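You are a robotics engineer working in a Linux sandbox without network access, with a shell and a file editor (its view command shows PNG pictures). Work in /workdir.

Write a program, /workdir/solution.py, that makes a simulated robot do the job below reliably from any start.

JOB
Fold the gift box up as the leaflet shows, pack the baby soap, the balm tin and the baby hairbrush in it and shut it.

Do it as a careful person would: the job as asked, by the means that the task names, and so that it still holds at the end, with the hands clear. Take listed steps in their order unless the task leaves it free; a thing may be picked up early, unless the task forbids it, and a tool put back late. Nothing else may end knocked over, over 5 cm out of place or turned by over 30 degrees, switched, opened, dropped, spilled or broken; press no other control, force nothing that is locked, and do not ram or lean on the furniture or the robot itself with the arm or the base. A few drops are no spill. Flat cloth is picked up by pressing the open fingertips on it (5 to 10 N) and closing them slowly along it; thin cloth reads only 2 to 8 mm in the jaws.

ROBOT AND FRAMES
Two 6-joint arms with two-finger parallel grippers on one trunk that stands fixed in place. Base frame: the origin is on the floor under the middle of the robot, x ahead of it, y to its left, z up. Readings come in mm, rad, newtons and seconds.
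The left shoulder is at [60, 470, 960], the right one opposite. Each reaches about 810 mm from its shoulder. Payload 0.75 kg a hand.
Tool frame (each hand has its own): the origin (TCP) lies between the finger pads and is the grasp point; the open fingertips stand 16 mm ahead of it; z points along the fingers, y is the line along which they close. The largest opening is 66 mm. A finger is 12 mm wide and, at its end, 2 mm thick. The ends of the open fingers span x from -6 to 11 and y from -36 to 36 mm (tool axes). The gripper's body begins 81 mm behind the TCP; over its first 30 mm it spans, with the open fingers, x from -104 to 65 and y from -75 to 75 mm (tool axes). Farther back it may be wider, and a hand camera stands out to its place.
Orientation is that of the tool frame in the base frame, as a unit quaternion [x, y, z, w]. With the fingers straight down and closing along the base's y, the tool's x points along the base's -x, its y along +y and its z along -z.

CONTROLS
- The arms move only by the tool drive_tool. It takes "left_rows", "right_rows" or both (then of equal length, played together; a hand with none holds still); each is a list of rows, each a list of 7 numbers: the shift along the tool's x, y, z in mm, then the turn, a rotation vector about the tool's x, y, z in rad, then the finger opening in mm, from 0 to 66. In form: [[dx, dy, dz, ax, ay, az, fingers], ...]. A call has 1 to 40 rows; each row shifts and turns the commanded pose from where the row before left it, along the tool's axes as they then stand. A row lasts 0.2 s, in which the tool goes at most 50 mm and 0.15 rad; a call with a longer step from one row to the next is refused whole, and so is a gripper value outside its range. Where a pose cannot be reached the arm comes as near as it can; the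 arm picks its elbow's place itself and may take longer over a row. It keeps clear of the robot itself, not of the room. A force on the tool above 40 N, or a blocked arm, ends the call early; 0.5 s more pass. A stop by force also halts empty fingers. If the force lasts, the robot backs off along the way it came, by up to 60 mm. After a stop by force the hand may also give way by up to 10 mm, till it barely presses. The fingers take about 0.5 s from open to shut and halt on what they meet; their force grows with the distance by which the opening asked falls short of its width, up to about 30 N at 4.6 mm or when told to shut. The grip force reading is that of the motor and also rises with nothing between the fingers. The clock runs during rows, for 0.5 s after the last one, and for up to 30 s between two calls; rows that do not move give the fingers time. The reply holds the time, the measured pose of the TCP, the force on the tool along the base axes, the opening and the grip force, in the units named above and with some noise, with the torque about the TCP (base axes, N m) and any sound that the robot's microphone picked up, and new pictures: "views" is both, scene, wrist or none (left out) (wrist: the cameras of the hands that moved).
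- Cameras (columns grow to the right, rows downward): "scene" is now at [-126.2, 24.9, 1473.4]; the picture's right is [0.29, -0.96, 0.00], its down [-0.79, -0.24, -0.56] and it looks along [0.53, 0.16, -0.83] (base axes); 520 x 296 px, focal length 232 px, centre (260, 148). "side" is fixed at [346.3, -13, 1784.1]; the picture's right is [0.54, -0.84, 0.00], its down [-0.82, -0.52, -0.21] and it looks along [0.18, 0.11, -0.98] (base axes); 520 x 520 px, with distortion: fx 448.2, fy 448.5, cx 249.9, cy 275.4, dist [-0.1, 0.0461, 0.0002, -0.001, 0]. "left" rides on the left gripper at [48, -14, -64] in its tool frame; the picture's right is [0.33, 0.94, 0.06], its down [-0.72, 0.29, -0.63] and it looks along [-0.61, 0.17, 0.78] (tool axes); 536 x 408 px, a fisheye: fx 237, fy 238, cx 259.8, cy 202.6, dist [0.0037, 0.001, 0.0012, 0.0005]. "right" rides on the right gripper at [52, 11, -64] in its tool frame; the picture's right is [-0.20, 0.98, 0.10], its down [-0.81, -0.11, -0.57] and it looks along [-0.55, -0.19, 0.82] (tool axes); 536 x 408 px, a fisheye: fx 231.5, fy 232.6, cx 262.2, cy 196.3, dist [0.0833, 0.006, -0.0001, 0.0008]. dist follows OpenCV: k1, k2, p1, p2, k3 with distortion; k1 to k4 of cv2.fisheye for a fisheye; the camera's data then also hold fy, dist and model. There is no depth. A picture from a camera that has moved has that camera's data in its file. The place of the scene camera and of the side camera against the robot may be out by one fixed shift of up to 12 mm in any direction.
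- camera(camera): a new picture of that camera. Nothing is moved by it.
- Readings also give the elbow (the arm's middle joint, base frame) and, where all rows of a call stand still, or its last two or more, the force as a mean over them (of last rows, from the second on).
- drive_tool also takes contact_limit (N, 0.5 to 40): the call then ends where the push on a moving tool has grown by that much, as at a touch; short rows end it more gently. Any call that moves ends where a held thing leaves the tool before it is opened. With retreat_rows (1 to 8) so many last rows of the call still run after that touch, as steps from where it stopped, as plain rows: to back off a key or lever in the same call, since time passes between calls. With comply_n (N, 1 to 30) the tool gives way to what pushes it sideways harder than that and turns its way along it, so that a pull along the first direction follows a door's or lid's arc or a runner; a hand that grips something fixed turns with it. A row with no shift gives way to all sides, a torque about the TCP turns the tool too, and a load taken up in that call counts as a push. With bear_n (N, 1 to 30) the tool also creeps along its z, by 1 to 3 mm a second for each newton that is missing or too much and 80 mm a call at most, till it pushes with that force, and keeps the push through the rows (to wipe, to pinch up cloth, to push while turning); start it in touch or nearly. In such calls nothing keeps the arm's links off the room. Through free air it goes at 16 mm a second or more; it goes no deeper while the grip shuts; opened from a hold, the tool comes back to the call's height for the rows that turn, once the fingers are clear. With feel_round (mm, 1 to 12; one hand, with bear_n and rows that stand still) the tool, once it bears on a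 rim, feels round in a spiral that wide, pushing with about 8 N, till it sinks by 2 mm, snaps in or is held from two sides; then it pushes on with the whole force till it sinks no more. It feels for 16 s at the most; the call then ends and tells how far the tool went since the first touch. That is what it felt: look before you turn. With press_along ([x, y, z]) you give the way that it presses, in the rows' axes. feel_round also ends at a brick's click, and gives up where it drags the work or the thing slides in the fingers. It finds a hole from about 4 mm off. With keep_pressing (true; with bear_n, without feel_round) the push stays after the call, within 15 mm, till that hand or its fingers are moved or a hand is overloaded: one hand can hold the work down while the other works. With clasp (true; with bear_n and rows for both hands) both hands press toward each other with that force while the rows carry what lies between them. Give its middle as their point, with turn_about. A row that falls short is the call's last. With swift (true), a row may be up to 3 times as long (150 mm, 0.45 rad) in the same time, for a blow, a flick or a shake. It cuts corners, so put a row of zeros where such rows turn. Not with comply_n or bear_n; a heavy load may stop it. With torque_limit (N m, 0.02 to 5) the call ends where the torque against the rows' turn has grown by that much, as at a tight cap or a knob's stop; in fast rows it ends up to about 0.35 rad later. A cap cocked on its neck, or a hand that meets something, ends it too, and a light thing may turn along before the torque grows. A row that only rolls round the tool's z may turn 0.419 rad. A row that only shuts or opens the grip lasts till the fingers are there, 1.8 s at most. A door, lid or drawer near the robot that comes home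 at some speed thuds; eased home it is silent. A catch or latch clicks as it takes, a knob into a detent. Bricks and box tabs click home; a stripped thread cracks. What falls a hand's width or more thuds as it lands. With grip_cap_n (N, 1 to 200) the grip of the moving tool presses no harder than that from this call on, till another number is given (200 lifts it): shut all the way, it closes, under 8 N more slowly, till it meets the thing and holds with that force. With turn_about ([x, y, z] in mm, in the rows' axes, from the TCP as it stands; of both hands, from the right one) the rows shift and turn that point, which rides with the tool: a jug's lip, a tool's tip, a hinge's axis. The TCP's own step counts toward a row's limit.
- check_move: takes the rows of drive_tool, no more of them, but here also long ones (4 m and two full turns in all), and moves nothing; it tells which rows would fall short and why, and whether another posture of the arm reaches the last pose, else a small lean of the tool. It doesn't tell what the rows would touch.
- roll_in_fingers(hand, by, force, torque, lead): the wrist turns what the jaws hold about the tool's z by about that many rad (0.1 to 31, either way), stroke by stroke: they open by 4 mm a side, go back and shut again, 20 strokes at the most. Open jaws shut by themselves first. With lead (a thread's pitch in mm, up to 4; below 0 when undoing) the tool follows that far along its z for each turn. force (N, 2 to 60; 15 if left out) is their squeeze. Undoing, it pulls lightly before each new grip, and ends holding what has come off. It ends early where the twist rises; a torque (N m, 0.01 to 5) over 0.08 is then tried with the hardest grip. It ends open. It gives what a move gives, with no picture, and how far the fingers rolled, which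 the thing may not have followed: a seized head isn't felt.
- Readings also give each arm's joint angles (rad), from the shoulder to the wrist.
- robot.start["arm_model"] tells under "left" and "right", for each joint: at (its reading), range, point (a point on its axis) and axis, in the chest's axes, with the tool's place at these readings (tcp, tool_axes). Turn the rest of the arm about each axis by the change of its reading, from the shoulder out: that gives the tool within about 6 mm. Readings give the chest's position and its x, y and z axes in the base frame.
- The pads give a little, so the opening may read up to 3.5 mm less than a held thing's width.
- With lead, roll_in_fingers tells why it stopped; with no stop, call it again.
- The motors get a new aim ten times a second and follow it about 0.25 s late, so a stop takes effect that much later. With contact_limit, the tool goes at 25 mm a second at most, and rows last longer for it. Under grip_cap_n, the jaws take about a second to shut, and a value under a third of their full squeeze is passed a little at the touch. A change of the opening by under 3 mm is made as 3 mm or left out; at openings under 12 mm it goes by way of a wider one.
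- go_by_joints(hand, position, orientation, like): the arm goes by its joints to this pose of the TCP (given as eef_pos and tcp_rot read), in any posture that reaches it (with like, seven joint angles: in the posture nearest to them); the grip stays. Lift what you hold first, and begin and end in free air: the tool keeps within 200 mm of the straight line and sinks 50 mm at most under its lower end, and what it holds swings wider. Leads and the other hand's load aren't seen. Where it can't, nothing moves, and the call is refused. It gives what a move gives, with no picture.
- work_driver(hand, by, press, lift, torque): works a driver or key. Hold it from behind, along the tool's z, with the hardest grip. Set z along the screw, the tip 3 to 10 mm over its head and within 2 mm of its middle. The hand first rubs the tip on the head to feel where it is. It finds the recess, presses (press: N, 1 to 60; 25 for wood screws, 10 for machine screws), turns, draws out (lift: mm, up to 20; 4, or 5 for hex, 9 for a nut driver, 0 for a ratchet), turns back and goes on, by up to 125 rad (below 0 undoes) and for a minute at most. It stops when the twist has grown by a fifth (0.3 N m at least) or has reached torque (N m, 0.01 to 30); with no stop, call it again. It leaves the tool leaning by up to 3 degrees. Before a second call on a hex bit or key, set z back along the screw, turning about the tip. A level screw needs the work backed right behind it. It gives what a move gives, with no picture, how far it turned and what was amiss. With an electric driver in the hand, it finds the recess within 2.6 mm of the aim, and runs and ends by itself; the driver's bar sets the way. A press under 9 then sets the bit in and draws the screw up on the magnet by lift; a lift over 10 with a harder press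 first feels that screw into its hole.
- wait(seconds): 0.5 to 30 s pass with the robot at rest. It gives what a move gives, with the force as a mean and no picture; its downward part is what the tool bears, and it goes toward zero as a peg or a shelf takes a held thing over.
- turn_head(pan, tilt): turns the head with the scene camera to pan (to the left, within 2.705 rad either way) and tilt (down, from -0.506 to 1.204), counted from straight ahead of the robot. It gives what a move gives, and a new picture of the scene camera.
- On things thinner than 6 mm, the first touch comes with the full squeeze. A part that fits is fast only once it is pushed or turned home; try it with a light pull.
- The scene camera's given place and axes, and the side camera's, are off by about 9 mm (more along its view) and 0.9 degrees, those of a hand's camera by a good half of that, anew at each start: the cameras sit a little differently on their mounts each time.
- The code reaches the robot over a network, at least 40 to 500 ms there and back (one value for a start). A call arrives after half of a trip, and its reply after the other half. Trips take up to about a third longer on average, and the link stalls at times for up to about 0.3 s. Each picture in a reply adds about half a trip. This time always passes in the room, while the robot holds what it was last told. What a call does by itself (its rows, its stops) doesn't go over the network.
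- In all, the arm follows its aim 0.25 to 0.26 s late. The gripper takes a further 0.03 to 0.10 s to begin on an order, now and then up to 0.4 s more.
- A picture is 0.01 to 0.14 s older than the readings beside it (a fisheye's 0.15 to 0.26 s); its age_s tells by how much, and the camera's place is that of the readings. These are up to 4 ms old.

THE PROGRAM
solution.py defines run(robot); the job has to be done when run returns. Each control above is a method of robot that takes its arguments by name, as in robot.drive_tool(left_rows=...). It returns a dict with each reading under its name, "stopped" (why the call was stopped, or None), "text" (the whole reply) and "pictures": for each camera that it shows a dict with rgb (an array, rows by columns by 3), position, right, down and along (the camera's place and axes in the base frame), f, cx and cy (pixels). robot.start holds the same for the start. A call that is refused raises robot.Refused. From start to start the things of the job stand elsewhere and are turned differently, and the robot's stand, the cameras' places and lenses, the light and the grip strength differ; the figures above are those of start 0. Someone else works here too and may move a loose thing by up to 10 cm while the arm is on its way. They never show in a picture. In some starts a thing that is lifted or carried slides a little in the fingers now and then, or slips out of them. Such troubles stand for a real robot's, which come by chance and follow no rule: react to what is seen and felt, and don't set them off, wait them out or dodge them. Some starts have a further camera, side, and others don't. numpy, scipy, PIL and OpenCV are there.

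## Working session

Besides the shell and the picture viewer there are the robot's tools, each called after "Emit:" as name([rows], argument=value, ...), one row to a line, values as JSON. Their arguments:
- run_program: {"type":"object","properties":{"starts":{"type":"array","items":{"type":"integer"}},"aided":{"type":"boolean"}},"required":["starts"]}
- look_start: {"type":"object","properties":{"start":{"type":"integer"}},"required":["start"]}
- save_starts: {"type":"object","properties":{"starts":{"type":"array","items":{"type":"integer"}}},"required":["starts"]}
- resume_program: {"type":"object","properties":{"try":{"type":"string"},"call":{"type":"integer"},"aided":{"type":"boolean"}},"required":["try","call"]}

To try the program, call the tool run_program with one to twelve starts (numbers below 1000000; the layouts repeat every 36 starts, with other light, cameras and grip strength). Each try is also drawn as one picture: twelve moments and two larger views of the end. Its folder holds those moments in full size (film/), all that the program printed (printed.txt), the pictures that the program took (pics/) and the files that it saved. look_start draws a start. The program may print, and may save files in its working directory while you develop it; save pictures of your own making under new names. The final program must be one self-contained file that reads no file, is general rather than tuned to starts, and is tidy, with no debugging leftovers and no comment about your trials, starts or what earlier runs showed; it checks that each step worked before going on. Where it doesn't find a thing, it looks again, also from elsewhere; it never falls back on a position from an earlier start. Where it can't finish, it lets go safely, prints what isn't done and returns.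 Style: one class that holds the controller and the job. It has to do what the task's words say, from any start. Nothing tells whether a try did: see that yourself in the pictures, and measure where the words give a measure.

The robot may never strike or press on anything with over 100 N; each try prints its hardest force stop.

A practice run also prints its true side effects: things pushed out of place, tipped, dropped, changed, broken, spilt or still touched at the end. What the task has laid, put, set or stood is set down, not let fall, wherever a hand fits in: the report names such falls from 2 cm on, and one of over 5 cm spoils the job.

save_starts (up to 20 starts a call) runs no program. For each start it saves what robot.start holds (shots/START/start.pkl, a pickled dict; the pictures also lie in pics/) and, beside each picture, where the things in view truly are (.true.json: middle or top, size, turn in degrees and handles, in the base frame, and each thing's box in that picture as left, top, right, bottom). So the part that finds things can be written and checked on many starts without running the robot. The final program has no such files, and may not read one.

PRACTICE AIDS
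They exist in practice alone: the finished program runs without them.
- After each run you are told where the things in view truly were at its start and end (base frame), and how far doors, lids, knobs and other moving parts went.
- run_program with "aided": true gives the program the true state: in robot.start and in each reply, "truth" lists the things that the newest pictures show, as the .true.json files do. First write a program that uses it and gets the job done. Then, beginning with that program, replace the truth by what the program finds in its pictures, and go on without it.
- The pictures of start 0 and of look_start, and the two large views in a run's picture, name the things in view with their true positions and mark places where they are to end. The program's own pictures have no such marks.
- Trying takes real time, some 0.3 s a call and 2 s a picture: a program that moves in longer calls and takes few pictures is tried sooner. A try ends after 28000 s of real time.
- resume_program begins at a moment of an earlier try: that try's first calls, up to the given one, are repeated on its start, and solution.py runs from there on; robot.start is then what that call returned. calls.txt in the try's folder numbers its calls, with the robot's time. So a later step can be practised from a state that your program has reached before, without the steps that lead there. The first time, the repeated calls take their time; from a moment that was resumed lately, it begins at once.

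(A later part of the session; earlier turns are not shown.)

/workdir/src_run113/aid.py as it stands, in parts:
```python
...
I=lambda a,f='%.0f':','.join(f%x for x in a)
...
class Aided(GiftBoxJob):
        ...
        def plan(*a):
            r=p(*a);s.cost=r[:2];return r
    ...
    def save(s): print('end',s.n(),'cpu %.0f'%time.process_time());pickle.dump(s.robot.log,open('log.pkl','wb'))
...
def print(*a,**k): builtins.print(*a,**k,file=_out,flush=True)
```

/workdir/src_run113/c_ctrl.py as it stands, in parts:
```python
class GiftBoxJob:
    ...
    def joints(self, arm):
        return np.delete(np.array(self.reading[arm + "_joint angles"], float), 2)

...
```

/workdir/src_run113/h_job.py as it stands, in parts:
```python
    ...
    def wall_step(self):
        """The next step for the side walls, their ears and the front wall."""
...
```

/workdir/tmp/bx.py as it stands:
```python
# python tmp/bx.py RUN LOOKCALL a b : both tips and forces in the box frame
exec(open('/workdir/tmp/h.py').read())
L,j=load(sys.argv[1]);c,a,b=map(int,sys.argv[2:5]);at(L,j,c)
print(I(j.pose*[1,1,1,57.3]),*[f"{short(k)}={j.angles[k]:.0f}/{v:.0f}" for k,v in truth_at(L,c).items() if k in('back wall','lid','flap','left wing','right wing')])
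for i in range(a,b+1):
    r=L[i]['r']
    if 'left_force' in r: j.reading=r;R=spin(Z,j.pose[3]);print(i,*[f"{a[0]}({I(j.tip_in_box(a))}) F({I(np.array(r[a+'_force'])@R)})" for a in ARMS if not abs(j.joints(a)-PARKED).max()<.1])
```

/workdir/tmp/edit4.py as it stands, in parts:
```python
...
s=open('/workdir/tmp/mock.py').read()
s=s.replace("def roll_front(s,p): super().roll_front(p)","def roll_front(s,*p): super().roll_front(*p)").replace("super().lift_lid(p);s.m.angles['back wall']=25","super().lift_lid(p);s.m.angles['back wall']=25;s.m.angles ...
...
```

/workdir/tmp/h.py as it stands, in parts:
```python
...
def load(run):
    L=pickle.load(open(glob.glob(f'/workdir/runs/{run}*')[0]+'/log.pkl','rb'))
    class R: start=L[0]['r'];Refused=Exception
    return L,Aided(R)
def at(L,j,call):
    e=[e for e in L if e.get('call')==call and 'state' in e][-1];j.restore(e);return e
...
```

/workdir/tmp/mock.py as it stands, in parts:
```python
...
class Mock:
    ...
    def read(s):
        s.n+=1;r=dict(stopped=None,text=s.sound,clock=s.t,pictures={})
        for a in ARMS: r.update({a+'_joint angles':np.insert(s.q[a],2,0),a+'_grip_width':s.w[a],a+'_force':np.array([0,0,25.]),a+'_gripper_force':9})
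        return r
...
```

Emit:
run_program(starts=[253,255,259,261,262,263,265,266,268,272,279,285])

```text
start 253: the program ran to its end; ended at 3302 s after 1263 calls; force stops 0; side effects: none; picture: runs/113_start253/film.png
truly, at the start (base frame, mm): gift box middle [514.0, 229.0, 744.0], turned 2.0 degrees; baby soap middle [423.0, -15.0, 753.0], turned -74.0 degrees; gift box inside top [514.0, 231.0, 745.0], turned 2.0 degrees; balm tin middle [344.0, 0.0, 752.0], turned -45.0 degrees; baby hairbrush middle [570.0, -155.0, 752.0], turned 33.0 degrees; gift box left side middle [403.0, 225.0, 744.0], turned to 0.0 degrees (shut 90.0, open 0.0); gift box left back ear middle [399.0, 341.0, 744.0], turned to 0.0 degrees (shut 90.0, open 0.0); gift box left front ear middle [407.0, 108.0, 744.0], turned to -0.0 degrees (shut 90.0, open 0.0); gift box back wall middle [510.0, 345.0, 744.0], turned to -0.0 degrees (shut 90.0, open 0.0); gift box front wall middle [518.0, 113.0, 744.0], turned to -0.0 degrees (shut 90.0, open 0.0); gift box wall top middle [519.0, 85.0, 744.0], turned to -0.0 degrees (shut 90.0, open 0.0); gift box inner wall middle [520.0, 57.0, 744.0], turned to 0.0 degrees (shut 90.0, open 0.0); gift box left lid wing middle [405.0, 456.0, 744.0], turned to 0.0 degrees (shut 90.0, open 0.0); gift box right side middle [625.0, 233.0, 744.0], turned to 0.0 degrees (shut 90.0, open 0.0); gift box lid middle [506.0, 456.0, 744.0], turned to 0.0 degrees (shut 90.0, open 0.0); gift box right back ear middle [621.0, 348.0, 744.0], turned to 0.0 degrees (shut 90.0, open 0.0)
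truly, at the end (base frame, mm): gift box middle [433.0, -21.0, 744.0], turned 3.0 degrees; baby soap middle [472.0, 18.0, 756.0], turned 93.0 degrees; gift box inside top [433.0, -20.0, 745.0], turned 3.0 degrees; balm tin middle [404.0, 26.0, 755.0], turned 124.0 degrees; baby hairbrush middle [429.0, -68.0, 755.0], turned 1.0 degrees
truly, parts that move: gift box left side turns from 90 (shut) to 0 (open) degrees: 0 at the start, 0 to 157.7 on the way, 89.6 at the end; gift box left back ear turns from 90 (shut) to 0 (open) degrees: 0 at the start, -67.7 to 168.2 on the way, 89.5 at the end; gift box left front ear turns from 90 (shut) to 0 (open) degrees: -0 at the start, -67.8 to 168.8 on the way, 89.6 at the end; gift box back wall turns from 90 (shut) to 0 (open) degrees: -0 at the start, -0.1 to 90.8 on the way, 87.6 at the end; gift box front wall turns from 90 (shut) to 0 (open) degrees: -0 at the start, -0.5 to 91.5 on the way, 89.4 at the end; gift box wall top turns from 90 (shut) to 0 (open) degrees: -0 at the start, -0.3 to 96.9 on the way, 88 at the end; gift box inner wall turns from 90 (shut) to 0 (open) degrees: 0 at the start, -0.3 to 110.7 on the way, 91.1 at the end; gift box left lid wing turns from 90 (shut) to 0 (open) degrees: 0 at the start, 0 to 170.4 on the way, 97.6 at the end

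start 255: the program ran to its end; ended at 2812 s after 1197 calls; force stops 3, the hardest at 46 N; side effects: none; picture: runs/113_start255/film.png
truly, at the start (base frame, mm): gift box middle [487.0, 36.0, 740.0], turned -6.0 degrees; baby soap middle [311.0, -304.0, 749.0], turned -60.0 degrees; gift box inside top [487.0, 37.0, 741.0], turned -6.0 degrees; balm tin middle [305.0, -159.0, 749.0], turned -95.0 degrees; baby hairbrush middle [569.0, -261.0, 748.0], turned -168.0 degrees; gift box inner wall middle [470.0, -135.0, 740.0], turned to 0.0 degrees (shut 90.0, open 0.0); gift box wall top middle [472.0, -108.0, 740.0], turned to -0.0 degrees (shut 90.0, open 0.0); gift box left side middle [376.0, 47.0, 740.0], turned to 0.0 degrees (shut 90.0, open 0.0); gift box left front ear middle [365.0, -70.0, 740.0], turned to -0.0 degrees (shut 90.0, open 0.0); gift box front wall middle [475.0, -80.0, 740.0], turned to -0.0 degrees (shut 90.0, open 0.0); gift box left back ear middle [388.0, 162.0, 740.0], turned to 0.0 degrees (shut 90.0, open 0.0); gift box right front ear middle [585.0, -92.0, 740.0], turned to -0.0 degrees (shut 90.0, open 0.0); gift box back wall middle [498.0, 151.0, 740.0], turned to -0.0 degrees (shut 90.0, open 0.0); gift box left lid wing middle [409.0, 275.0, 740.0], turned to 0.0 degrees (shut 90.0, open 0.0); gift box right side middle [597.0, 24.0, 740.0], turned to 0.0 degrees (shut 90.0, open 0.0); gift box lid middle [510.0, 262.0, 740.0], turned to 0.0 degrees (shut 90.0, open 0.0)
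truly, at the end (base frame, mm): gift box middle [413.0, -7.0, 740.0], turned -10.0 degrees; baby soap middle [379.0, 31.0, 752.0], turned -101.0 degrees; gift box inside top [413.0, -5.0, 741.0], turned -10.0 degrees; baby hairbrush middle [412.0, -51.0, 752.0], turned 168.0 degrees
truly, parts that move: gift box inner wall turns from 90 (shut) to 0 (open) degrees: 0 at the start, 0 to 110.6 on the way, 89.9 at the end; gift box wall top turns from 90 (shut) to 0 (open) degrees: -0 at the start, -0.1 to 97.2 on the way, 89.3 at the end; gift box left side turns from 90 (shut) to 0 (open) degrees: 0 at the start, 0 to 159.7 on the way, 90.2 at the end; gift box left front ear turns from 90 (shut) to 0 (open) degrees: -0 at the start, -74.2 to 172 on the way, 89.6 at the end; gift box front wall turns from 90 (shut) to 0 (open) degrees: -0 at the start, -0.1 to 91.3 on the way, 89.4 at the end; gift box left back ear turns from 90 (shut) to 0 (open) degrees: 0 at the start, -74.2 to 166.7 on the way, 89.5 at the end; gift box right front ear turns from 90 (shut) to 0 (open) degrees: -0 at the start, -76 to 169.2 on the way, 89.6 at the end; gift box back wall turns from 90 (shut) to 0 (open) degrees: -0 at the start, -0 to 90.5 on the way, 87.6 at the end

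start 259: the program ran to its end; ended at 3448 s after 1308 calls; force stops 1, the hardest at 42 N; side effects: none; picture: runs/113_start259/film.png
truly, at the start (base frame, mm): gift box middle [481.0, 206.0, 731.0], turned 8.0 degrees; baby soap middle [249.0, -45.0, 741.0], turned -8.0 degrees; gift box inside top [481.0, 208.0, 733.0], turned 8.0 degrees; balm tin middle [381.0, -65.0, 741.0], turned 137.0 degrees; baby hairbrush middle [481.0, -168.0, 740.0], turned -27.0 degrees; gift box left side middle [371.0, 190.0, 731.0], turned to 0.0 degrees (shut 90.0, open 0.0); gift box left front ear middle [388.0, 73.0, 731.0], turned to -0.0 degrees (shut 90.0, open 0.0); gift box inner wall middle [506.0, 36.0, 731.0], turned to 0.0 degrees (shut 90.0, open 0.0); gift box left back ear middle [354.0, 304.0, 731.0], turned to 0.0 degrees (shut 90.0, open 0.0); gift box wall top middle [502.0, 63.0, 731.0], turned to -0.0 degrees (shut 90.0, open 0.0); gift box front wall middle [498.0, 91.0, 731.0], turned to -0.0 degrees (shut 90.0, open 0.0); gift box back wall middle [464.0, 321.0, 731.0], turned to -0.0 degrees (shut 90.0, open 0.0); gift box left lid wing middle [347.0, 419.0, 731.0], turned to 0.0 degrees (shut 90.0, open 0.0); gift box right side middle [591.0, 222.0, 731.0], turned to 0.0 degrees (shut 90.0, open 0.0); gift box right front ear middle [608.0, 106.0, 731.0], turned to -0.0 degrees (shut 90.0, open 0.0); gift box lid middle [448.0, 431.0, 731.0], turned to 0.0 degrees (shut 90.0, open 0.0)
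truly, at the end (base frame, mm): gift box middle [392.0, 31.0, 731.0], turned 2.0 degrees; baby soap middle [359.0, 62.0, 744.0], turned -87.0 degrees; gift box inside top [392.0, 33.0, 733.0], turned 2.0 degrees; balm tin middle [429.0, 71.0, 744.0], turned 96.0 degrees; baby hairbrush middle [398.0, -9.0, 743.0], turned 179.0 degrees
truly, parts that move: gift box left side turns from 90 (shut) to 0 (open) degrees: 0 at the start, 0 to 156.1 on the way, 89.6 at the end; gift box left front ear turns from 90 (shut) to 0 (open) degrees: -0 at the start, -61.5 to 170.3 on the way, 89.6 at the end; gift box inner wall turns from 90 (shut) to 0 (open) degrees: 0 at the start, 0 to 111 on the way, 88.9 at the end; gift box left back ear turns from 90 (shut) to 0 (open) degrees: 0 at the start, -61.5 to 172 on the way, 90.6 at the end; gift box wall top turns from 90 (shut) to 0 (open) degrees: -0 at the start, -0.1 to 97.2 on the way, 90.3 at the end; gift box front wall turns from 90 (shut) to 0 (open) degrees: -0 at the start, -0.1 to 94.7 on the way, 89.4 at the end; gift box back wall turns from 90 (shut) to 0 (open) degrees: -0 at the start, -0 to 91.4 on the way, 87.7 at the end; gift box left lid wing turns from 90 (shut) to 0 (open) degrees: 0 at the start, 0 to 167.7 on the way, 95.7 at the end

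start 261: the program ran to its end; ended at 2810 s after 1149 calls; force stops 0; side effects: none; picture: runs/113_start261/film.png
truly, at the start (base frame, mm): gift box middle [385.0, 133.0, 747.0], turned -22.0 degrees; baby soap middle [330.0, -313.0, 756.0], turned -120.0 degrees; gift box inside top [386.0, 134.0, 748.0], turned -22.0 degrees; balm tin middle [385.0, -248.0, 756.0], turned -62.0 degrees; baby hairbrush middle [587.0, -222.0, 755.0], turned 140.0 degrees; gift box left front ear middle [238.0, 65.0, 747.0], turned to -0.0 degrees (shut 90.0, open 0.0); gift box front wall middle [342.0, 25.0, 747.0], turned to -0.0 degrees (shut 90.0, open 0.0); gift box left side middle [282.0, 174.0, 747.0], turned to 0.0 degrees (shut 90.0, open 0.0); gift box wall top middle [331.0, -1.0, 747.0], turned to -0.0 degrees (shut 90.0, open 0.0); gift box inner wall middle [321.0, -26.0, 747.0], turned to 0.0 degrees (shut 90.0, open 0.0); gift box right front ear middle [444.0, -18.0, 747.0], turned to -0.0 degrees (shut 90.0, open 0.0); gift box left back ear middle [325.0, 282.0, 747.0], turned to 0.0 degrees (shut 90.0, open 0.0); gift box right side middle [488.0, 91.0, 747.0], turned to 0.0 degrees (shut 90.0, open 0.0); gift box back wall middle [428.0, 241.0, 747.0], turned to -0.0 degrees (shut 90.0, open 0.0); gift box right back ear middle [531.0, 199.0, 747.0], turned to 0.0 degrees (shut 90.0, open 0.0)
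truly, at the end (base frame, mm): gift box middle [416.0, 27.0, 747.0], turned 1.0 degrees; baby soap middle [380.0, 59.0, 759.0], turned -89.0 degrees; gift box inside top [416.0, 29.0, 748.0], turned 1.0 degrees; balm tin middle [448.0, 65.0, 759.0], turned 150.0 degrees; baby hairbrush middle [411.0, -12.0, 758.0], turned -3.0 degrees; gift box left back ear middle [355.0, 114.0, 771.0], turned to 89.5 degrees (shut 90.0, open 0.0)
truly, parts that move: gift box left front ear turns from 90 (shut) to 0 (open) degrees: -0 at the start, -76 to 172 on the way, 89.6 at the end; gift box front wall turns from 90 (shut) to 0 (open) degrees: -0 at the start, -0.1 to 94.1 on the way, 89.4 at the end; gift box left side turns from 90 (shut) to 0 (open) degrees: 0 at the start, 0 to 160.2 on the way, 89.6 at the end; gift box wall top turns from 90 (shut) to 0 (open) degrees: -0 at the start, -0.1 to 97.2 on the way, 89.4 at the end; gift box inner wall turns from 90 (shut) to 0 (open) degrees: 0 at the start, 0 to 108.8 on the way, 89.8 at the end; gift box right front ear turns from 90 (shut) to 0 (open) degrees: -0 at the start, -72.3 to 167 on the way, 89.6 at the end; gift box left back ear turns from 90 (shut) to 0 (open) degrees: 0 at the start, -76 to 168.1 on the way, 89.5 at the end; gift box right side turns from 90 (shut) to 0 (open) degrees: 0 at the start, 0 to 159.4 on the way, 89.6 at the end

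start 262: the program ran to its end; ended at 2688 s after 1163 calls; force stops 0; side effects: none; picture: runs/113_start262/film.png
truly, at the start (base frame, mm): gift box middle [457.0, 162.0, 734.0], turned -33.0 degrees; baby soap middle [398.0, -198.0, 743.0], turned -48.0 degrees; gift box inside top [458.0, 163.0, 735.0], turned -33.0 degrees; balm tin middle [308.0, -98.0, 743.0], turned -126.0 degrees; baby hairbrush middle [631.0, -112.0, 742.0], turned -50.0 degrees; gift box left front ear middle [300.0, 125.0, 734.0], turned to -0.0 degrees (shut 90.0, open 0.0); gift box left side middle [364.0, 223.0, 734.0], turned to 0.0 degrees (shut 90.0, open 0.0); gift box front wall middle [393.0, 65.0, 734.0], turned to -0.0 degrees (shut 90.0, open 0.0); gift box wall top middle [378.0, 41.0, 734.0], turned to -0.0 degrees (shut 90.0, open 0.0); gift box inner wall middle [363.0, 18.0, 734.0], turned to 0.0 degrees (shut 90.0, open 0.0); gift box right front ear middle [485.0, 3.0, 734.0], turned to -0.0 degrees (shut 90.0, open 0.0); gift box left back ear middle [428.0, 319.0, 734.0], turned to 0.0 degrees (shut 90.0, open 0.0); gift box back wall middle [521.0, 259.0, 734.0], turned to -0.0 degrees (shut 90.0, open 0.0); gift box right side middle [550.0, 101.0, 734.0], turned to 0.0 degrees (shut 90.0, open 0.0); gift box right back ear middle [613.0, 198.0, 734.0], turned to 0.0 degrees (shut 90.0, open 0.0); gift box left lid wing middle [499.0, 410.0, 734.0], turned to 0.0 degrees (shut 90.0, open 0.0)
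truly, at the end (base frame, mm): gift box middle [443.0, -31.0, 734.0], turned 3.0 degrees; baby soap middle [479.0, -3.0, 746.0], turned 94.0 degrees; balm tin middle [413.0, 0.0, 746.0], turned -87.0 degrees; baby hairbrush middle [452.0, -73.0, 746.0], turned -178.0 degrees
truly, parts that move: gift box left front ear turns from 90 (shut) to 0 (open) degrees: -0 at the start, -76.8 to 170.1 on the way, 89.6 at the end; gift box left side turns from 90 (shut) to 0 (open) degrees: 0 at the start, 0 to 160.5 on the way, 89.6 at the end; gift box front wall turns from 90 (shut) to 0 (open) degrees: -0 at the start, -0.1 to 91.1 on the way, 89.4 at the end; gift box wall top turns from 90 (shut) to 0 (open) degrees: -0 at the start, -0.1 to 97.6 on the way, 88.4 at the end; gift box inner wall turns from 90 (shut) to 0 (open) degrees: 0 at the start, 0 to 109.2 on the way, 90.8 at the end; gift box right front ear turns from 90 (shut) to 0 (open) degrees: -0 at the start, -72.3 to 165.7 on the way, 89.6 at the end; gift box left back ear turns from 90 (shut) to 0 (open) degrees: 0 at the start, -76.8 to 169.8 on the way, 89.6 at the end; gift box back wall turns from 90 (shut) to 0 (open) degrees: -0 at the start, -0 to 91.3 on the way, 87.6 at the end

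start 263: the program ran to its end; ended at 3101 s after 1177 calls; force stops 0; side effects: none; picture: runs/113_start263/film.png
truly, at the start (base frame, mm): gift box middle [388.0, 321.0, 745.0], turned 29.0 degrees; baby soap middle [290.0, 43.0, 755.0], turned 77.0 degrees; gift box inside top [387.0, 323.0, 746.0], turned 29.0 degrees; balm tin middle [286.0, -54.0, 755.0], turned -76.0 degrees; baby hairbrush middle [575.0, 79.0, 753.0], turned 2.0 degrees; gift box left front ear middle [348.0, 165.0, 745.0], turned to -0.0 degrees (shut 90.0, open 0.0); gift box inner wall middle [472.0, 172.0, 745.0], turned to 0.0 degrees (shut 90.0, open 0.0); gift box left side middle [291.0, 267.0, 745.0], turned to 0.0 degrees (shut 90.0, open 0.0); gift box wall top middle [458.0, 196.0, 745.0], turned to -0.0 degrees (shut 90.0, open 0.0); gift box front wall middle [445.0, 220.0, 745.0], turned to -0.0 degrees (shut 90.0, open 0.0); gift box back wall middle [331.0, 423.0, 745.0], turned to -0.0 degrees (shut 90.0, open 0.0); gift box left back ear middle [235.0, 368.0, 745.0], turned to 0.0 degrees (shut 90.0, open 0.0); gift box right back ear middle [428.0, 476.0, 745.0], turned to 0.0 degrees (shut 90.0, open 0.0); gift box lid middle [277.0, 520.0, 745.0], turned to 0.0 degrees (shut 90.0, open 0.0); gift box right side middle [485.0, 376.0, 745.0], turned to 0.0 degrees (shut 90.0, open 0.0); gift box left lid wing middle [187.0, 473.0, 745.0], turned to 0.0 degrees (shut 90.0, open 0.0)
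truly, at the end (base frame, mm): gift box middle [422.0, 15.0, 745.0], turned 9.0 degrees; baby soap middle [456.0, 54.0, 758.0], turned -80.0 degrees; balm tin middle [379.0, 41.0, 758.0], turned 47.0 degrees; baby hairbrush middle [433.0, -27.0, 757.0], turned 8.0 degrees
truly, parts that move: gift box left front ear turns from 90 (shut) to 0 (open) degrees: -0 at the start, -74.5 to 166.3 on the way, 89.6 at the end; gift box inner wall turns from 90 (shut) to 0 (open) degrees: 0 at the start, 0 to 108.7 on the way, 90.8 at the end; gift box left side turns from 90 (shut) to 0 (open) degrees: 0 at the start, 0 to 159.8 on the way, 89.6 at the end; gift box wall top turns from 90 (shut) to 0 (open) degrees: -0 at the start, -0.1 to 97.6 on the way, 88.4 at the end; gift box front wall turns from 90 (shut) to 0 (open) degrees: -0 at the start, -0.1 to 91.4 on the way, 89.4 at the end; gift box back wall turns from 90 (shut) to 0 (open) degrees: -0 at the start, -0.1 to 91 on the way, 87.6 at the end; gift box left back ear turns from 90 (shut) to 0 (open) degrees: 0 at the start, -74.5 to 167.2 on the way, 89.6 at the end; gift box right back ear turns from 90 (shut) to 0 (open) degrees: 0 at the start, -75 to 165.1 on the way, 89.4 at the end

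start 265: the program ran to its end; ended at 2817 s after 1192 calls; force stops 0; side effects: none; picture: runs/113_start265/film.png
truly, at the start (base frame, mm): gift box middle [489.0, 308.0, 736.0], turned -8.0 degrees; baby soap middle [583.0, -31.0, 745.0], turned 43.0 degrees; gift box inside top [490.0, 309.0, 737.0], turned -8.0 degrees; balm tin middle [387.0, 80.0, 744.0], turned 80.0 degrees; baby hairbrush middle [382.0, -33.0, 744.0], turned 150.0 degrees; gift box left side middle [379.0, 323.0, 736.0], turned to 0.0 degrees (shut 90.0, open 0.0); gift box front wall middle [473.0, 192.0, 736.0], turned to -0.0 degrees (shut 90.0, open 0.0); gift box back wall middle [506.0, 423.0, 736.0], turned to -0.0 degrees (shut 90.0, open 0.0); gift box left front ear middle [363.0, 207.0, 736.0], turned to -0.0 degrees (shut 90.0, open 0.0); gift box left back ear middle [396.0, 438.0, 736.0], turned to 0.0 degrees (shut 90.0, open 0.0); gift box wall top middle [469.0, 165.0, 736.0], turned to -0.0 degrees (shut 90.0, open 0.0); gift box right side middle [599.0, 292.0, 736.0], turned to 0.0 degrees (shut 90.0, open 0.0); gift box inner wall middle [465.0, 138.0, 736.0], turned to 0.0 degrees (shut 90.0, open 0.0); gift box right front ear middle [582.0, 175.0, 736.0], turned to -0.0 degrees (shut 90.0, open 0.0); gift box right back ear middle [616.0, 406.0, 736.0], turned to 0.0 degrees (shut 90.0, open 0.0); gift box lid middle [522.0, 532.0, 736.0], turned to 0.0 degrees (shut 90.0, open 0.0)
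truly, at the end (base frame, mm): gift box middle [462.0, 24.0, 736.0], turned -2.0 degrees; baby soap middle [500.0, -3.0, 748.0], turned 89.0 degrees; gift box inside top [462.0, 26.0, 737.0], turned -2.0 degrees; balm tin middle [477.0, 75.0, 747.0], turned -42.0 degrees; baby hairbrush middle [413.0, 26.0, 747.0], turned 94.0 degrees
truly, parts that move: gift box left side turns from 90 (shut) to 0 (open) degrees: 0 at the start, 0 to 158.9 on the way, 89.7 at the end; gift box front wall turns from 90 (shut) to 0 (open) degrees: -0 at the start, -0.1 to 92.4 on the way, 89.4 at the end; gift box back wall turns from 90 (shut) to 0 (open) degrees: -0 at the start, -0.3 to 90.6 on the way, 87.9 at the end; gift box left front ear turns from 90 (shut) to 0 (open) degrees: -0 at the start, -71.5 to 165.4 on the way, 89.6 at the end; gift box left back ear turns from 90 (shut) to 0 (open) degrees: 0 at the start, -71.5 to 164.6 on the way, 90.3 at the end; gift box wall top turns from 90 (shut) to 0 (open) degrees: -0 at the start, -0.1 to 98 on the way, 87.7 at the end; gift box right side turns from 90 (shut) to 0 (open) degrees: 0 at the start, 0 to 159.8 on the way, 89.6 at the end; gift box inner wall turns from 90 (shut) to 0 (open) degrees: 0 at the start, 0 to 108.9 on the way, 91.4 at the end

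start 266: the program ran to its end; ended at 3248 s after 1227 calls; force stops 1, the hardest at 40 N; side effects: none; picture: runs/113_start266/film.png
truly, at the start (base frame, mm): gift box middle [420.0, 139.0, 734.0], turned 40.0 degrees; baby soap middle [541.0, -211.0, 743.0], turned -11.0 degrees; gift box inside top [419.0, 141.0, 735.0], turned 40.0 degrees; balm tin middle [422.0, -203.0, 742.0], turned 104.0 degrees; baby hairbrush middle [303.0, -136.0, 742.0], turned -103.0 degrees; gift box left side middle [335.0, 68.0, 734.0], turned to 0.0 degrees (shut 90.0, open 0.0); gift box left back ear middle [261.0, 158.0, 734.0], turned to 0.0 degrees (shut 90.0, open 0.0); gift box back wall middle [346.0, 229.0, 734.0], turned to -0.0 degrees (shut 90.0, open 0.0); gift box left front ear middle [410.0, -22.0, 734.0], turned to -0.0 degrees (shut 90.0, open 0.0); gift box left lid wing middle [195.0, 252.0, 734.0], turned to 0.0 degrees (shut 90.0, open 0.0); gift box front wall middle [494.0, 50.0, 734.0], turned to -0.0 degrees (shut 90.0, open 0.0); gift box lid middle [275.0, 314.0, 734.0], turned to -0.0 degrees (shut 90.0, open 0.0); gift box right side middle [506.0, 210.0, 734.0], turned to -0.0 degrees (shut 90.0, open 0.0); gift box right back ear middle [432.0, 299.0, 734.0], turned to 0.0 degrees (shut 90.0, open 0.0); gift box inner wall middle [530.0, 7.0, 734.0], turned to 0.0 degrees (shut 90.0, open 0.0); gift box wall top middle [512.0, 28.0, 734.0], turned to -0.0 degrees (shut 90.0, open 0.0)
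truly, at the end (base frame, mm): gift box middle [422.0, 18.0, 734.0], turned 7.0 degrees; baby soap middle [383.0, 49.0, 746.0], turned -84.0 degrees; gift box inside top [422.0, 20.0, 735.0], turned 7.0 degrees; balm tin middle [452.0, 56.0, 745.0], turned -115.0 degrees; baby hairbrush middle [419.0, -29.0, 746.0], turned 7.0 degrees
truly, parts that move: gift box left side turns from 90 (shut) to 0 (open) degrees: 0 at the start, 0 to 159.2 on the way, 89.6 at the end; gift box left back ear turns from 90 (shut) to 0 (open) degrees: 0 at the start, -72.7 to 172 on the way, 89.6 at the end; gift box back wall turns from 90 (shut) to 0 (open) degrees: -0 at the start, -0 to 91.3 on the way, 87.6 at the end; gift box left front ear turns from 90 (shut) to 0 (open) degrees: -0 at the start, -72.7 to 169.8 on the way, 89.6 at the end; gift box left lid wing turns from 90 (shut) to 0 (open) degrees: 0 at the start, 0 to 169.8 on the way, 96.8 at the end; gift box front wall turns from 90 (shut) to 0 (open) degrees: -0 at the start, -0.1 to 91.3 on the way, 89.4 at the end; gift box lid turns from 90 (shut) to 0 (open) degrees: -0 at the start, -1.4 to 94.5 on the way, 94.5 at the end; gift box right side turns from 90 (shut) to 0 (open) degrees: -0 at the start, -0 to 160.1 on the way, 89.6 at the end

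start 268: the program ran to its end; ended at 3000 s after 1262 calls; force stops 0; side effects: none; picture: runs/113_start268/film.png
truly, at the start (base frame, mm): gift box middle [470.0, 182.0, 737.0], turned 15.0 degrees; baby soap middle [467.0, -102.0, 746.0], turned 67.0 degrees; gift box inside top [470.0, 184.0, 738.0], turned 15.0 degrees; balm tin middle [348.0, -249.0, 746.0], turned 111.0 degrees; baby hairbrush middle [614.0, -257.0, 745.0], turned -152.0 degrees; gift box left side middle [363.0, 153.0, 737.0], turned to 0.0 degrees (shut 90.0, open 0.0); gift box left front ear middle [393.0, 40.0, 737.0], turned to -0.0 degrees (shut 90.0, open 0.0); gift box left back ear middle [333.0, 265.0, 737.0], turned to 0.0 degrees (shut 90.0, open 0.0); gift box front wall middle [500.0, 69.0, 737.0], turned to -0.0 degrees (shut 90.0, open 0.0); gift box inner wall middle [514.0, 16.0, 737.0], turned to 0.0 degrees (shut 90.0, open 0.0); gift box wall top middle [507.0, 43.0, 737.0], turned to -0.0 degrees (shut 90.0, open 0.0); gift box back wall middle [440.0, 294.0, 737.0], turned to -0.0 degrees (shut 90.0, open 0.0); gift box right side middle [578.0, 210.0, 737.0], turned to 0.0 degrees (shut 90.0, open 0.0); gift box right front ear middle [608.0, 97.0, 737.0], turned to -0.0 degrees (shut 90.0, open 0.0); gift box left lid wing middle [313.0, 379.0, 737.0], turned to 0.0 degrees (shut 90.0, open 0.0); gift box right back ear middle [548.0, 322.0, 737.0], turned to 0.0 degrees (shut 90.0, open 0.0)
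truly, at the end (base frame, mm): gift box middle [394.0, 1.0, 737.0], turned 0.0 degrees; baby soap middle [434.0, 38.0, 749.0], turned -90.0 degrees; gift box inside top [394.0, 3.0, 738.0], turned 0.0 degrees; balm tin middle [362.0, 45.0, 749.0], turned -115.0 degrees; baby hairbrush middle [388.0, -37.0, 748.0], turned 175.0 degrees
truly, parts that move: gift box left side turns from 90 (shut) to 0 (open) degrees: 0 at the start, 0 to 160.4 on the way, 89.6 at the end; gift box left front ear turns from 90 (shut) to 0 (open) degrees: -0 at the start, -76.8 to 170.5 on the way, 89.6 at the end; gift box left back ear turns from 90 (shut) to 0 (open) degrees: 0 at the start, -76.7 to 170.7 on the way, 89.5 at the end; gift box front wall turns from 90 (shut) to 0 (open) degrees: -0 at the start, -0.1 to 91.3 on the way, 89.4 at the end; gift box inner wall turns from 90 (shut) to 0 (open) degrees: 0 at the start, 0 to 100.9 on the way, 90.6 at the end; gift box wall top turns from 90 (shut) to 0 (open) degrees: -0 at the start, -0.1 to 97 on the way, 88.6 at the end; gift box back wall turns from 90 (shut) to 0 (open) degrees: -0 at the start, -0.1 to 91.3 on the way, 87.6 at the end; gift box right side turns from 90 (shut) to 0 (open) degrees: 0 at the start, 0 to 161 on the way, 89.6 at the end

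start 272: the program ran to its end; ended at 2886 s after 1144 calls; force stops 0; side effects: none; picture: runs/113_start272/film.png
truly, at the start (base frame, mm): gift box middle [346.0, 266.0, 742.0], turned -41.0 degrees; baby soap middle [343.0, 31.0, 752.0], turned -66.0 degrees; gift box inside top [347.0, 267.0, 744.0], turned -41.0 degrees; balm tin middle [413.0, -68.0, 752.0], turned 23.0 degrees; baby hairbrush middle [505.0, 32.0, 751.0], turned 105.0 degrees; gift box right side middle [430.0, 193.0, 742.0], turned to 0.0 degrees (shut 90.0, open 0.0); gift box front wall middle [270.0, 178.0, 742.0], turned to -0.0 degrees (shut 90.0, open 0.0); gift box wall top middle [252.0, 156.0, 742.0], turned to -0.0 degrees (shut 90.0, open 0.0); gift box right front ear middle [353.0, 104.0, 742.0], turned to -0.0 degrees (shut 90.0, open 0.0); gift box left side middle [261.0, 338.0, 742.0], turned to 0.0 degrees (shut 90.0, open 0.0); gift box inner wall middle [234.0, 136.0, 742.0], turned to 0.0 degrees (shut 90.0, open 0.0); gift box back wall middle [421.0, 354.0, 742.0], turned to -0.0 degrees (shut 90.0, open 0.0); gift box left front ear middle [185.0, 249.0, 742.0], turned to -0.0 degrees (shut 90.0, open 0.0); gift box right back ear middle [505.0, 281.0, 742.0], turned to 0.0 degrees (shut 90.0, open 0.0); gift box left back ear middle [337.0, 426.0, 742.0], turned to 0.0 degrees (shut 90.0, open 0.0); gift box lid middle [494.0, 438.0, 742.0], turned to 0.0 degrees (shut 90.0, open 0.0)
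truly, at the end (base frame, mm): gift box middle [413.0, 24.0, 742.0], turned 3.0 degrees; baby soap middle [447.0, 57.0, 755.0], turned 93.0 degrees; gift box inside top [413.0, 26.0, 744.0], turned 3.0 degrees; balm tin middle [382.0, 63.0, 755.0], turned 9.0 degrees; baby hairbrush middle [410.0, -17.0, 754.0], turned 0.0 degrees
truly, parts that move: gift box right side turns from 90 (shut) to 0 (open) degrees: 0 at the start, 0 to 159.9 on the way, 89.9 at the end; gift box front wall turns from 90 (shut) to 0 (open) degrees: -0 at the start, -0.1 to 91.3 on the way, 89.4 at the end; gift box wall top turns from 90 (shut) to 0 (open) degrees: -0 at the start, -0.5 to 97.8 on the way, 89.3 at the end; gift box right front ear turns from 90 (shut) to 0 (open) degrees: -0 at the start, -74.6 to 168 on the way, 89.6 at the end; gift box left side turns from 90 (shut) to 0 (open) degrees: 0 at the start, 0 to 156.1 on the way, 89.7 at the end; gift box inner wall turns from 90 (shut) to 0 (open) degrees: 0 at the start, 0 to 110.9 on the way, 89.9 at the end; gift box back wall turns from 90 (shut) to 0 (open) degrees: -0 at the start, -0.1 to 90.6 on the way, 87.6 at the end; gift box left front ear turns from 90 (shut) to 0 (open) degrees: -0 at the start, -61.5 to 168.9 on the way, 89.6 at the end

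start 279: the program ran to its end; ended at 3055 s after 1467 calls; force stops 0; side effects: gift box lid is still touched; gift box left dust is still touched; picture: runs/113_start279/film.png
truly, at the start (base frame, mm): gift box middle [401.0, 158.0, 735.0], turned -6.0 degrees; baby soap middle [316.0, -126.0, 745.0], turned 115.0 degrees; gift box inside top [401.0, 159.0, 737.0], turned -6.0 degrees; balm tin middle [496.0, -125.0, 744.0], turned 2.0 degrees; baby hairbrush middle [629.0, 84.0, 744.0], turned 81.0 degrees; gift box inner wall middle [385.0, -13.0, 735.0], turned to 0.0 degrees (shut 90.0, open 0.0); gift box wall top middle [387.0, 14.0, 735.0], turned to -0.0 degrees (shut 90.0, open 0.0); gift box front wall middle [390.0, 42.0, 735.0], turned to -0.0 degrees (shut 90.0, open 0.0); gift box back wall middle [412.0, 274.0, 735.0], turned to -0.0 degrees (shut 90.0, open 0.0); gift box left front ear middle [279.0, 52.0, 735.0], turned to -0.0 degrees (shut 90.0, open 0.0); gift box left back ear middle [302.0, 284.0, 735.0], turned to 0.0 degrees (shut 90.0, open 0.0); gift box right back ear middle [523.0, 262.0, 735.0], turned to 0.0 degrees (shut 90.0, open 0.0); gift box right front ear middle [500.0, 30.0, 735.0], turned to -0.0 degrees (shut 90.0, open 0.0); gift box lid middle [423.0, 384.0, 735.0], turned to 0.0 degrees (shut 90.0, open 0.0); gift box left side middle [290.0, 169.0, 735.0], turned to 0.0 degrees (shut 90.0, open 0.0); gift box right side middle [512.0, 147.0, 735.0], turned to 0.0 degrees (shut 90.0, open 0.0)
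truly, at the end (base frame, mm): gift box middle [373.0, -322.0, 789.0], turned 53.0 degrees; baby soap middle [492.0, -327.0, 745.0], turned -2.0 degrees; gift box inside top [372.0, -321.0, 791.0], turned 53.0 degrees; balm tin middle [391.0, -328.0, 744.0], turned 90.0 degrees; baby hairbrush middle [629.0, 84.0, 744.0], turned 81.0 degrees; gift box left back ear middle [228.0, -333.0, 842.0], turned to -18.0 degrees (shut 90.0, open 0.0); gift box left side middle [323.0, -397.0, 825.0], turned to 71.6 degrees (shut 90.0, open 0.0); gift box left front ear middle [407.0, -474.0, 805.0], turned to -18.8 degrees (shut 90.0, open 0.0); gift box left lid wing middle [135.0, -262.0, 844.0], turned to 0.8 degrees (shut 90.0, open 0.0); gift box back wall middle [283.0, -251.0, 808.0], turned to 1.4 degrees (shut 90.0, open 0.0); gift box lid middle [198.0, -184.0, 829.0], turned to 0.1 degrees (shut 90.0, open 0.0); gift box front wall middle [464.0, -393.0, 771.0], turned to 1.6 degrees (shut 90.0, open 0.0); gift box right side middle [433.0, -249.0, 799.0], turned to 77.6 degrees (shut 90.0, open 0.0); gift box right back ear middle [356.0, -169.0, 811.0], turned to -36.0 degrees (shut 90.0, open 0.0); gift box wall top middle [486.0, -410.0, 767.0], turned to 0.9 degrees (shut 90.0, open 0.0); gift box inner wall middle [507.0, -427.0, 764.0], turned to 0.9 degrees (shut 90.0, open 0.0)
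truly, parts that move: gift box inner wall turns from 90 (shut) to 0 (open) degrees: 0 at the start, 0 to 1.3 on the way, 0.9 at the end; gift box wall top turns from 90 (shut) to 0 (open) degrees: -0 at the start, -0.1 to 1.3 on the way, 0.9 at the end; gift box front wall turns from 90 (shut) to 0 (open) degrees: -0 at the start, -0 to 2.9 on the way, 1.6 at the end; gift box back wall turns from 90 (shut) to 0 (open) degrees: -0 at the start, -1.7 to 13.9 on the way, 1.4 at the end; gift box left front ear turns from 90 (shut) to 0 (open) degrees: -0 at the start, -39.5 to -0 on the way, -18.8 at the end; gift box left back ear turns from 90 (shut) to 0 (open) degrees: 0 at the start, -39.5 to 0 on the way, -18 at the end; gift box right back ear turns from 90 (shut) to 0 (open) degrees: 0 at the start, -77.7 to 0 on the way, -36 at the end; gift box right front ear turns from 90 (shut) to 0 (open) degrees: -0 at the start, -77.7 to -0 on the way, -40.2 at the end

start 285: the program ran to its end; ended at 3767 s after 1457 calls; force stops 0; side effects: none; picture: runs/113_start285/film.png
truly, at the start (base frame, mm): gift box middle [430.0, 196.0, 731.0], turned 6.0 degrees; baby soap middle [342.0, -104.0, 741.0], turned 160.0 degrees; gift box inside top [430.0, 197.0, 733.0], turned 6.0 degrees; balm tin middle [263.0, -75.0, 741.0], turned -80.0 degrees; baby hairbrush middle [497.0, -104.0, 740.0], turned -169.0 degrees; gift box left side middle [319.0, 183.0, 731.0], turned to 0.0 degrees (shut 90.0, open 0.0); gift box left front ear middle [333.0, 67.0, 731.0], turned to -0.0 degrees (shut 90.0, open 0.0); gift box front wall middle [443.0, 80.0, 731.0], turned to -0.0 degrees (shut 90.0, open 0.0); gift box left back ear middle [307.0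, 298.0, 731.0], turned to 0.0 degrees (shut 90.0, open 0.0); gift box back wall middle [417.0, 311.0, 731.0], turned to -0.0 degrees (shut 90.0, open 0.0); gift box inner wall middle [449.0, 25.0, 731.0], turned to 0.0 degrees (shut 90.0, open 0.0); gift box wall top middle [446.0, 52.0, 731.0], turned to -0.0 degrees (shut 90.0, open 0.0); gift box right side middle [540.0, 208.0, 731.0], turned to 0.0 degrees (shut 90.0, open 0.0); gift box right front ear middle [553.0, 91.0, 731.0], turned to -0.0 degrees (shut 90.0, open 0.0); gift box right back ear middle [528.0, 323.0, 731.0], turned to 0.0 degrees (shut 90.0, open 0.0); gift box left lid wing middle [304.0, 414.0, 731.0], turned to 0.0 degrees (shut 90.0, open 0.0)
truly, at the end (base frame, mm): gift box middle [406.0, 20.0, 731.0], turned 7.0 degrees; baby soap middle [434.0, 59.0, 744.0], turned -82.0 degrees; gift box inside top [406.0, 21.0, 733.0], turned 7.0 degrees; balm tin middle [362.0, 47.0, 744.0], turned 150.0 degrees; baby hairbrush middle [405.0, -24.0, 743.0], turned 6.0 degrees
truly, parts that move: gift box left side turns from 90 (shut) to 0 (open) degrees: 0 at the start, 0 to 159.8 on the way, 89.6 at the end; gift box left front ear turns from 90 (shut) to 0 (open) degrees: -0 at the start, -73.7 to 171.1 on the way, 89.6 at the end; gift box front wall turns from 90 (shut) to 0 (open) degrees: -0 at the start, -0.1 to 91.4 on the way, 89.4 at the end; gift box left back ear turns from 90 (shut) to 0 (open) degrees: 0 at the start, -73.7 to 169.8 on the way, 89.6 at the end; gift box back wall turns from 90 (shut) to 0 (open) degrees: -0 at the start, -0.3 to 91.4 on the way, 87.6 at the end; gift box inner wall turns from 90 (shut) to 0 (open) degrees: 0 at the start, 0 to 109.9 on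 the way, 90.1 at the end; gift box wall top turns from 90 (shut) to 0 (open) degrees: -0 at the start, -0.2 to 98 on the way, 89.1 at the end; gift box right side turns from 90 (shut) to 0 (open) degrees: 0 at the start, 0 to 160 on the way, 89.6 at the end
```

```bash
cd /workdir; for r in runs/113_*; do echo -n "${r: -3}: "; grep -c Setback $r/out.txt | tr '\n' ' '; tail -2 $r/out.txt | head -1 | cut -c1-100; done; sed -n '/set the right side/,$p' runs/113_start279/out.txt | head -14 | cut -c1-130
```

```text
253: 0 The box is folded, packed and shut.
255: 4 The box is folded, packed and shut.
259: 13 The box is folded, packed and shut.
261: 0 The box is folded, packed and shut.
262: 1 The box is folded, packed and shut.
263: 1 The box is folded, packed and shut.
265: 0 The box is folded, packed and shut.
266: 1 The box is folded, packed and shut.
268: 10 The box is folded, packed and shut.
272: 0 The box is folded, packed and shut.
279: 148 Giving up: could not look. Not done: folding the walls, folding the wings and the flap, packing the 
285: 48 The box is folded, packed and shut.
287 set the right side upright 3 left: 298 look d(-3,1,-0,2) rs=90 rfe=-34 rbe=-31
310 left side 4 right: 319 look ls=-0
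339 set the right side upright 1 left: 350 look rs=95 rfe=-46 rbe=-38
363 left side 4 right: 372 look ls=15 rfe=-41
385 left side 4 right: 394 look d(5,5,-0,0) ls=28
407 left side 4 left: 416 look ls=43
427 left side 4 left: 436 look ls=65
   ! 451 row 6 (right hand): the arm was blocked
451 set the left side upright 5 right: Setback: stopped in row 6 (right hand): the arm was blocked; the commanded pose is now the 
Setback: a finger is caught
Setback: a finger is caught
Setback: a finger is caught
   ! 461 row 4 (right hand): the arm was blocked (hand on something outside)
Setback: stopped in row 4 (right hand): the arm was blocked (hand on something outside); the commanded pose is now the measured on
```

```bash
cd /workdir && export OMP_NUM_THREADS=1; python tmp/bx.py 113_start279 436 437 463 | cut -c1-110; cat > tmp/c26.py <<'E'
exec(open('/workdir/tmp/h.py').read())
L,j=load('113_start279');at(L,j,436);s=j.wall_step();p=s.plan(*s.details);print(s.title,s.details,p[:2],'hold',p[3][1].tip)
W=p[2][2];print(W[0].rot);print([I(w.tip) for w in W])
for i in (448,449,450,451): j.reading=L[i]['r'];print(i,j.joints('right'),L[i]['r']['stopped'])
print(I(np.degrees(j.offsets['right']),'%.1f'),j.shift['right'],j.pose)
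E
python tmp/c26.py; grep -n "cal " runs/113_start279/out.txt
```

```text
410,37,736,3
437 l(5,56,72) F(2,-2,-1)
438 l(5,57,12) F(0,-1,1)
439 l(3,54,12) F(-2,1,1)
440 l(5,55,11) F(-2,3,0)
441 l(4,55,3) F(-2,2,12)
442 l(4,55,4) F(-2,2,20)
443 l(4,55,3) F(-0,1,19) r(-144,-36,69) F(-2,-2,1)
444 l(4,55,3) F(0,1,19) r(-145,-37,20) F(-2,-2,1)
445 l(4,55,3) F(1,-0,16) r(-66,-37,26) F(-6,-3,4)
446 l(4,55,3) F(1,-1,16) r(-62,-33,26) F(-9,-3,4)
447 l(5,55,4) F(1,-1,18) r(-58,-34,23) F(-10,-2,7)
448 l(6,56,4) F(1,-1,16) r(-54,-33,22) F(-14,-7,16)
449 l(6,56,4) F(1,-1,18) r(-54,-33,20) F(-10,-2,14)
450 l(-9,45,4) F(-6,-2,20) r(-83,-41,32) F(12,9,-8)
451 l(-15,37,7) F(-0,1,8) r(-86,-49,39) F(1,1,-3)
452 l(-19,33,9) F(-1,-0,4) r(-83,-50,39) F(2,1,-2)
453 l(-15,36,8) F(-0,0,-0) r(-86,-48,39) F(-1,-1,-1)
454 l(-14,27,23) F(-3,1,15) r(-86,-55,74) F(7,7,-14)
455 l(-12,22,33) F(-1,4,8) r(-82,-54,92) F(3,-1,-7)
456 l(-10,22,33) F(-2,1,0) r(-84,-52,86) F(-2,-2,1)
457 l(-14,11,44) F(-2,0,13) r(-87,-58,115) F(7,6,-15)
458 l(-7,13,46) F(0,2,2) r(-88,-59,116) F(4,4,-6)
459 l(-10,9,49) F(1,1,0) r(-91,-59,115) F(-1,-2,0)
460 l(-4,4,63) F(1,1,7) r(-96,-60,155) F(3,3,-8)
461 l(-8,3,60) F(1,-0,-1) r(-89,-92,134) F(-1,-1,0)
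462 l(-9,3,60) F(-0,2,-0) r(-89,-92,134) F(-2,-2,-0)
463 l(-9,3,60) F(-0,0,0) r(-88,-90,136) F(-0,-1,-0)
set the left side upright ('left side', 157) (np.float64(4.59142294845814), 'right') hold [ 5.   55.    3.15]
[[ 0.3   0.93 -0.23]
 [ 0.9  -0.19  0.39]
 [ 0.32 -0.32 -0.89]]
['-145,-35,71', '-145,-35,21', '-122,-35,27', '-112,-35,31', '-102,-35,32', '-92,-35,31', '-82,-35,28', '-73,-35,23', '-58,-35,28', '-54,-35,24', '-51,-35,19']
448 [0.81 0.89 1.23 0.62 1.   2.29] None
449 [0.81 0.89 1.23 0.62 1.   2.29] None
450 [0.85 0.77 1.44 0.65 0.87 2.29] None
451 [0.85 0.76 1.41 0.59 0.95 2.34] stopped in row 6 (right hand): the arm was blocked; the commanded pose is now the measured one
0.4,-0.1,0.3,-3.3,-0.9,-0.5 [-6.79  0.47  0.86] [409.56  36.99 735.62   0.06]
1:36 cal 402,153,735,-6 err 0,0,0 -0.2,-0.3,0.2,1.8,0.9,-2.5 7,-0,-1 0.5,-0.1,0.3,-3.2,-0.9,-0.4 -7,-0,1 cpu 4
11:178 cal 418,23,736,-0 err 0,0,0 -0.1,-0.5,0.3,1.8,0.9,-2.3 7,-1,-1 0.4,-0.1,0.3,-3.3,-0.9,-0.5 -7,0,1 cpu 40
```

```bash
cd /workdir && export OMP_NUM_THREADS=1; cat > tmp/c26.py <<'E'
exec(open('/workdir/tmp/h.py').read())
L,j=load('113_start279');ims=[]
print([(i,L[i]['r']['right_grip_width']) for i in range(444,462)])
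for i in range(452,1400):
    P=L[i]['r'].get('pictures') or {}
    if 'right' in P and len(ims)<2: ims.append(P['right']['rgb']);print(i)
Image.fromarray(np.hstack(ims)).save('tmp/v.png')
E
python tmp/c26.py
```

```text
[(444, 0.0), (445, 0.0), (446, 0.0), (447, 0.0), (448, 0.0), (449, 0.0), (450, 0.0), (451, 0.0), (452, 0.0), (453, 16.0), (454, 17.0), (455, 16.6), (456, 32.3), (457, 33.3), (458, 32.6), (459, 48.6), (460, 48.6), (461, 48.6)]
471
474
```

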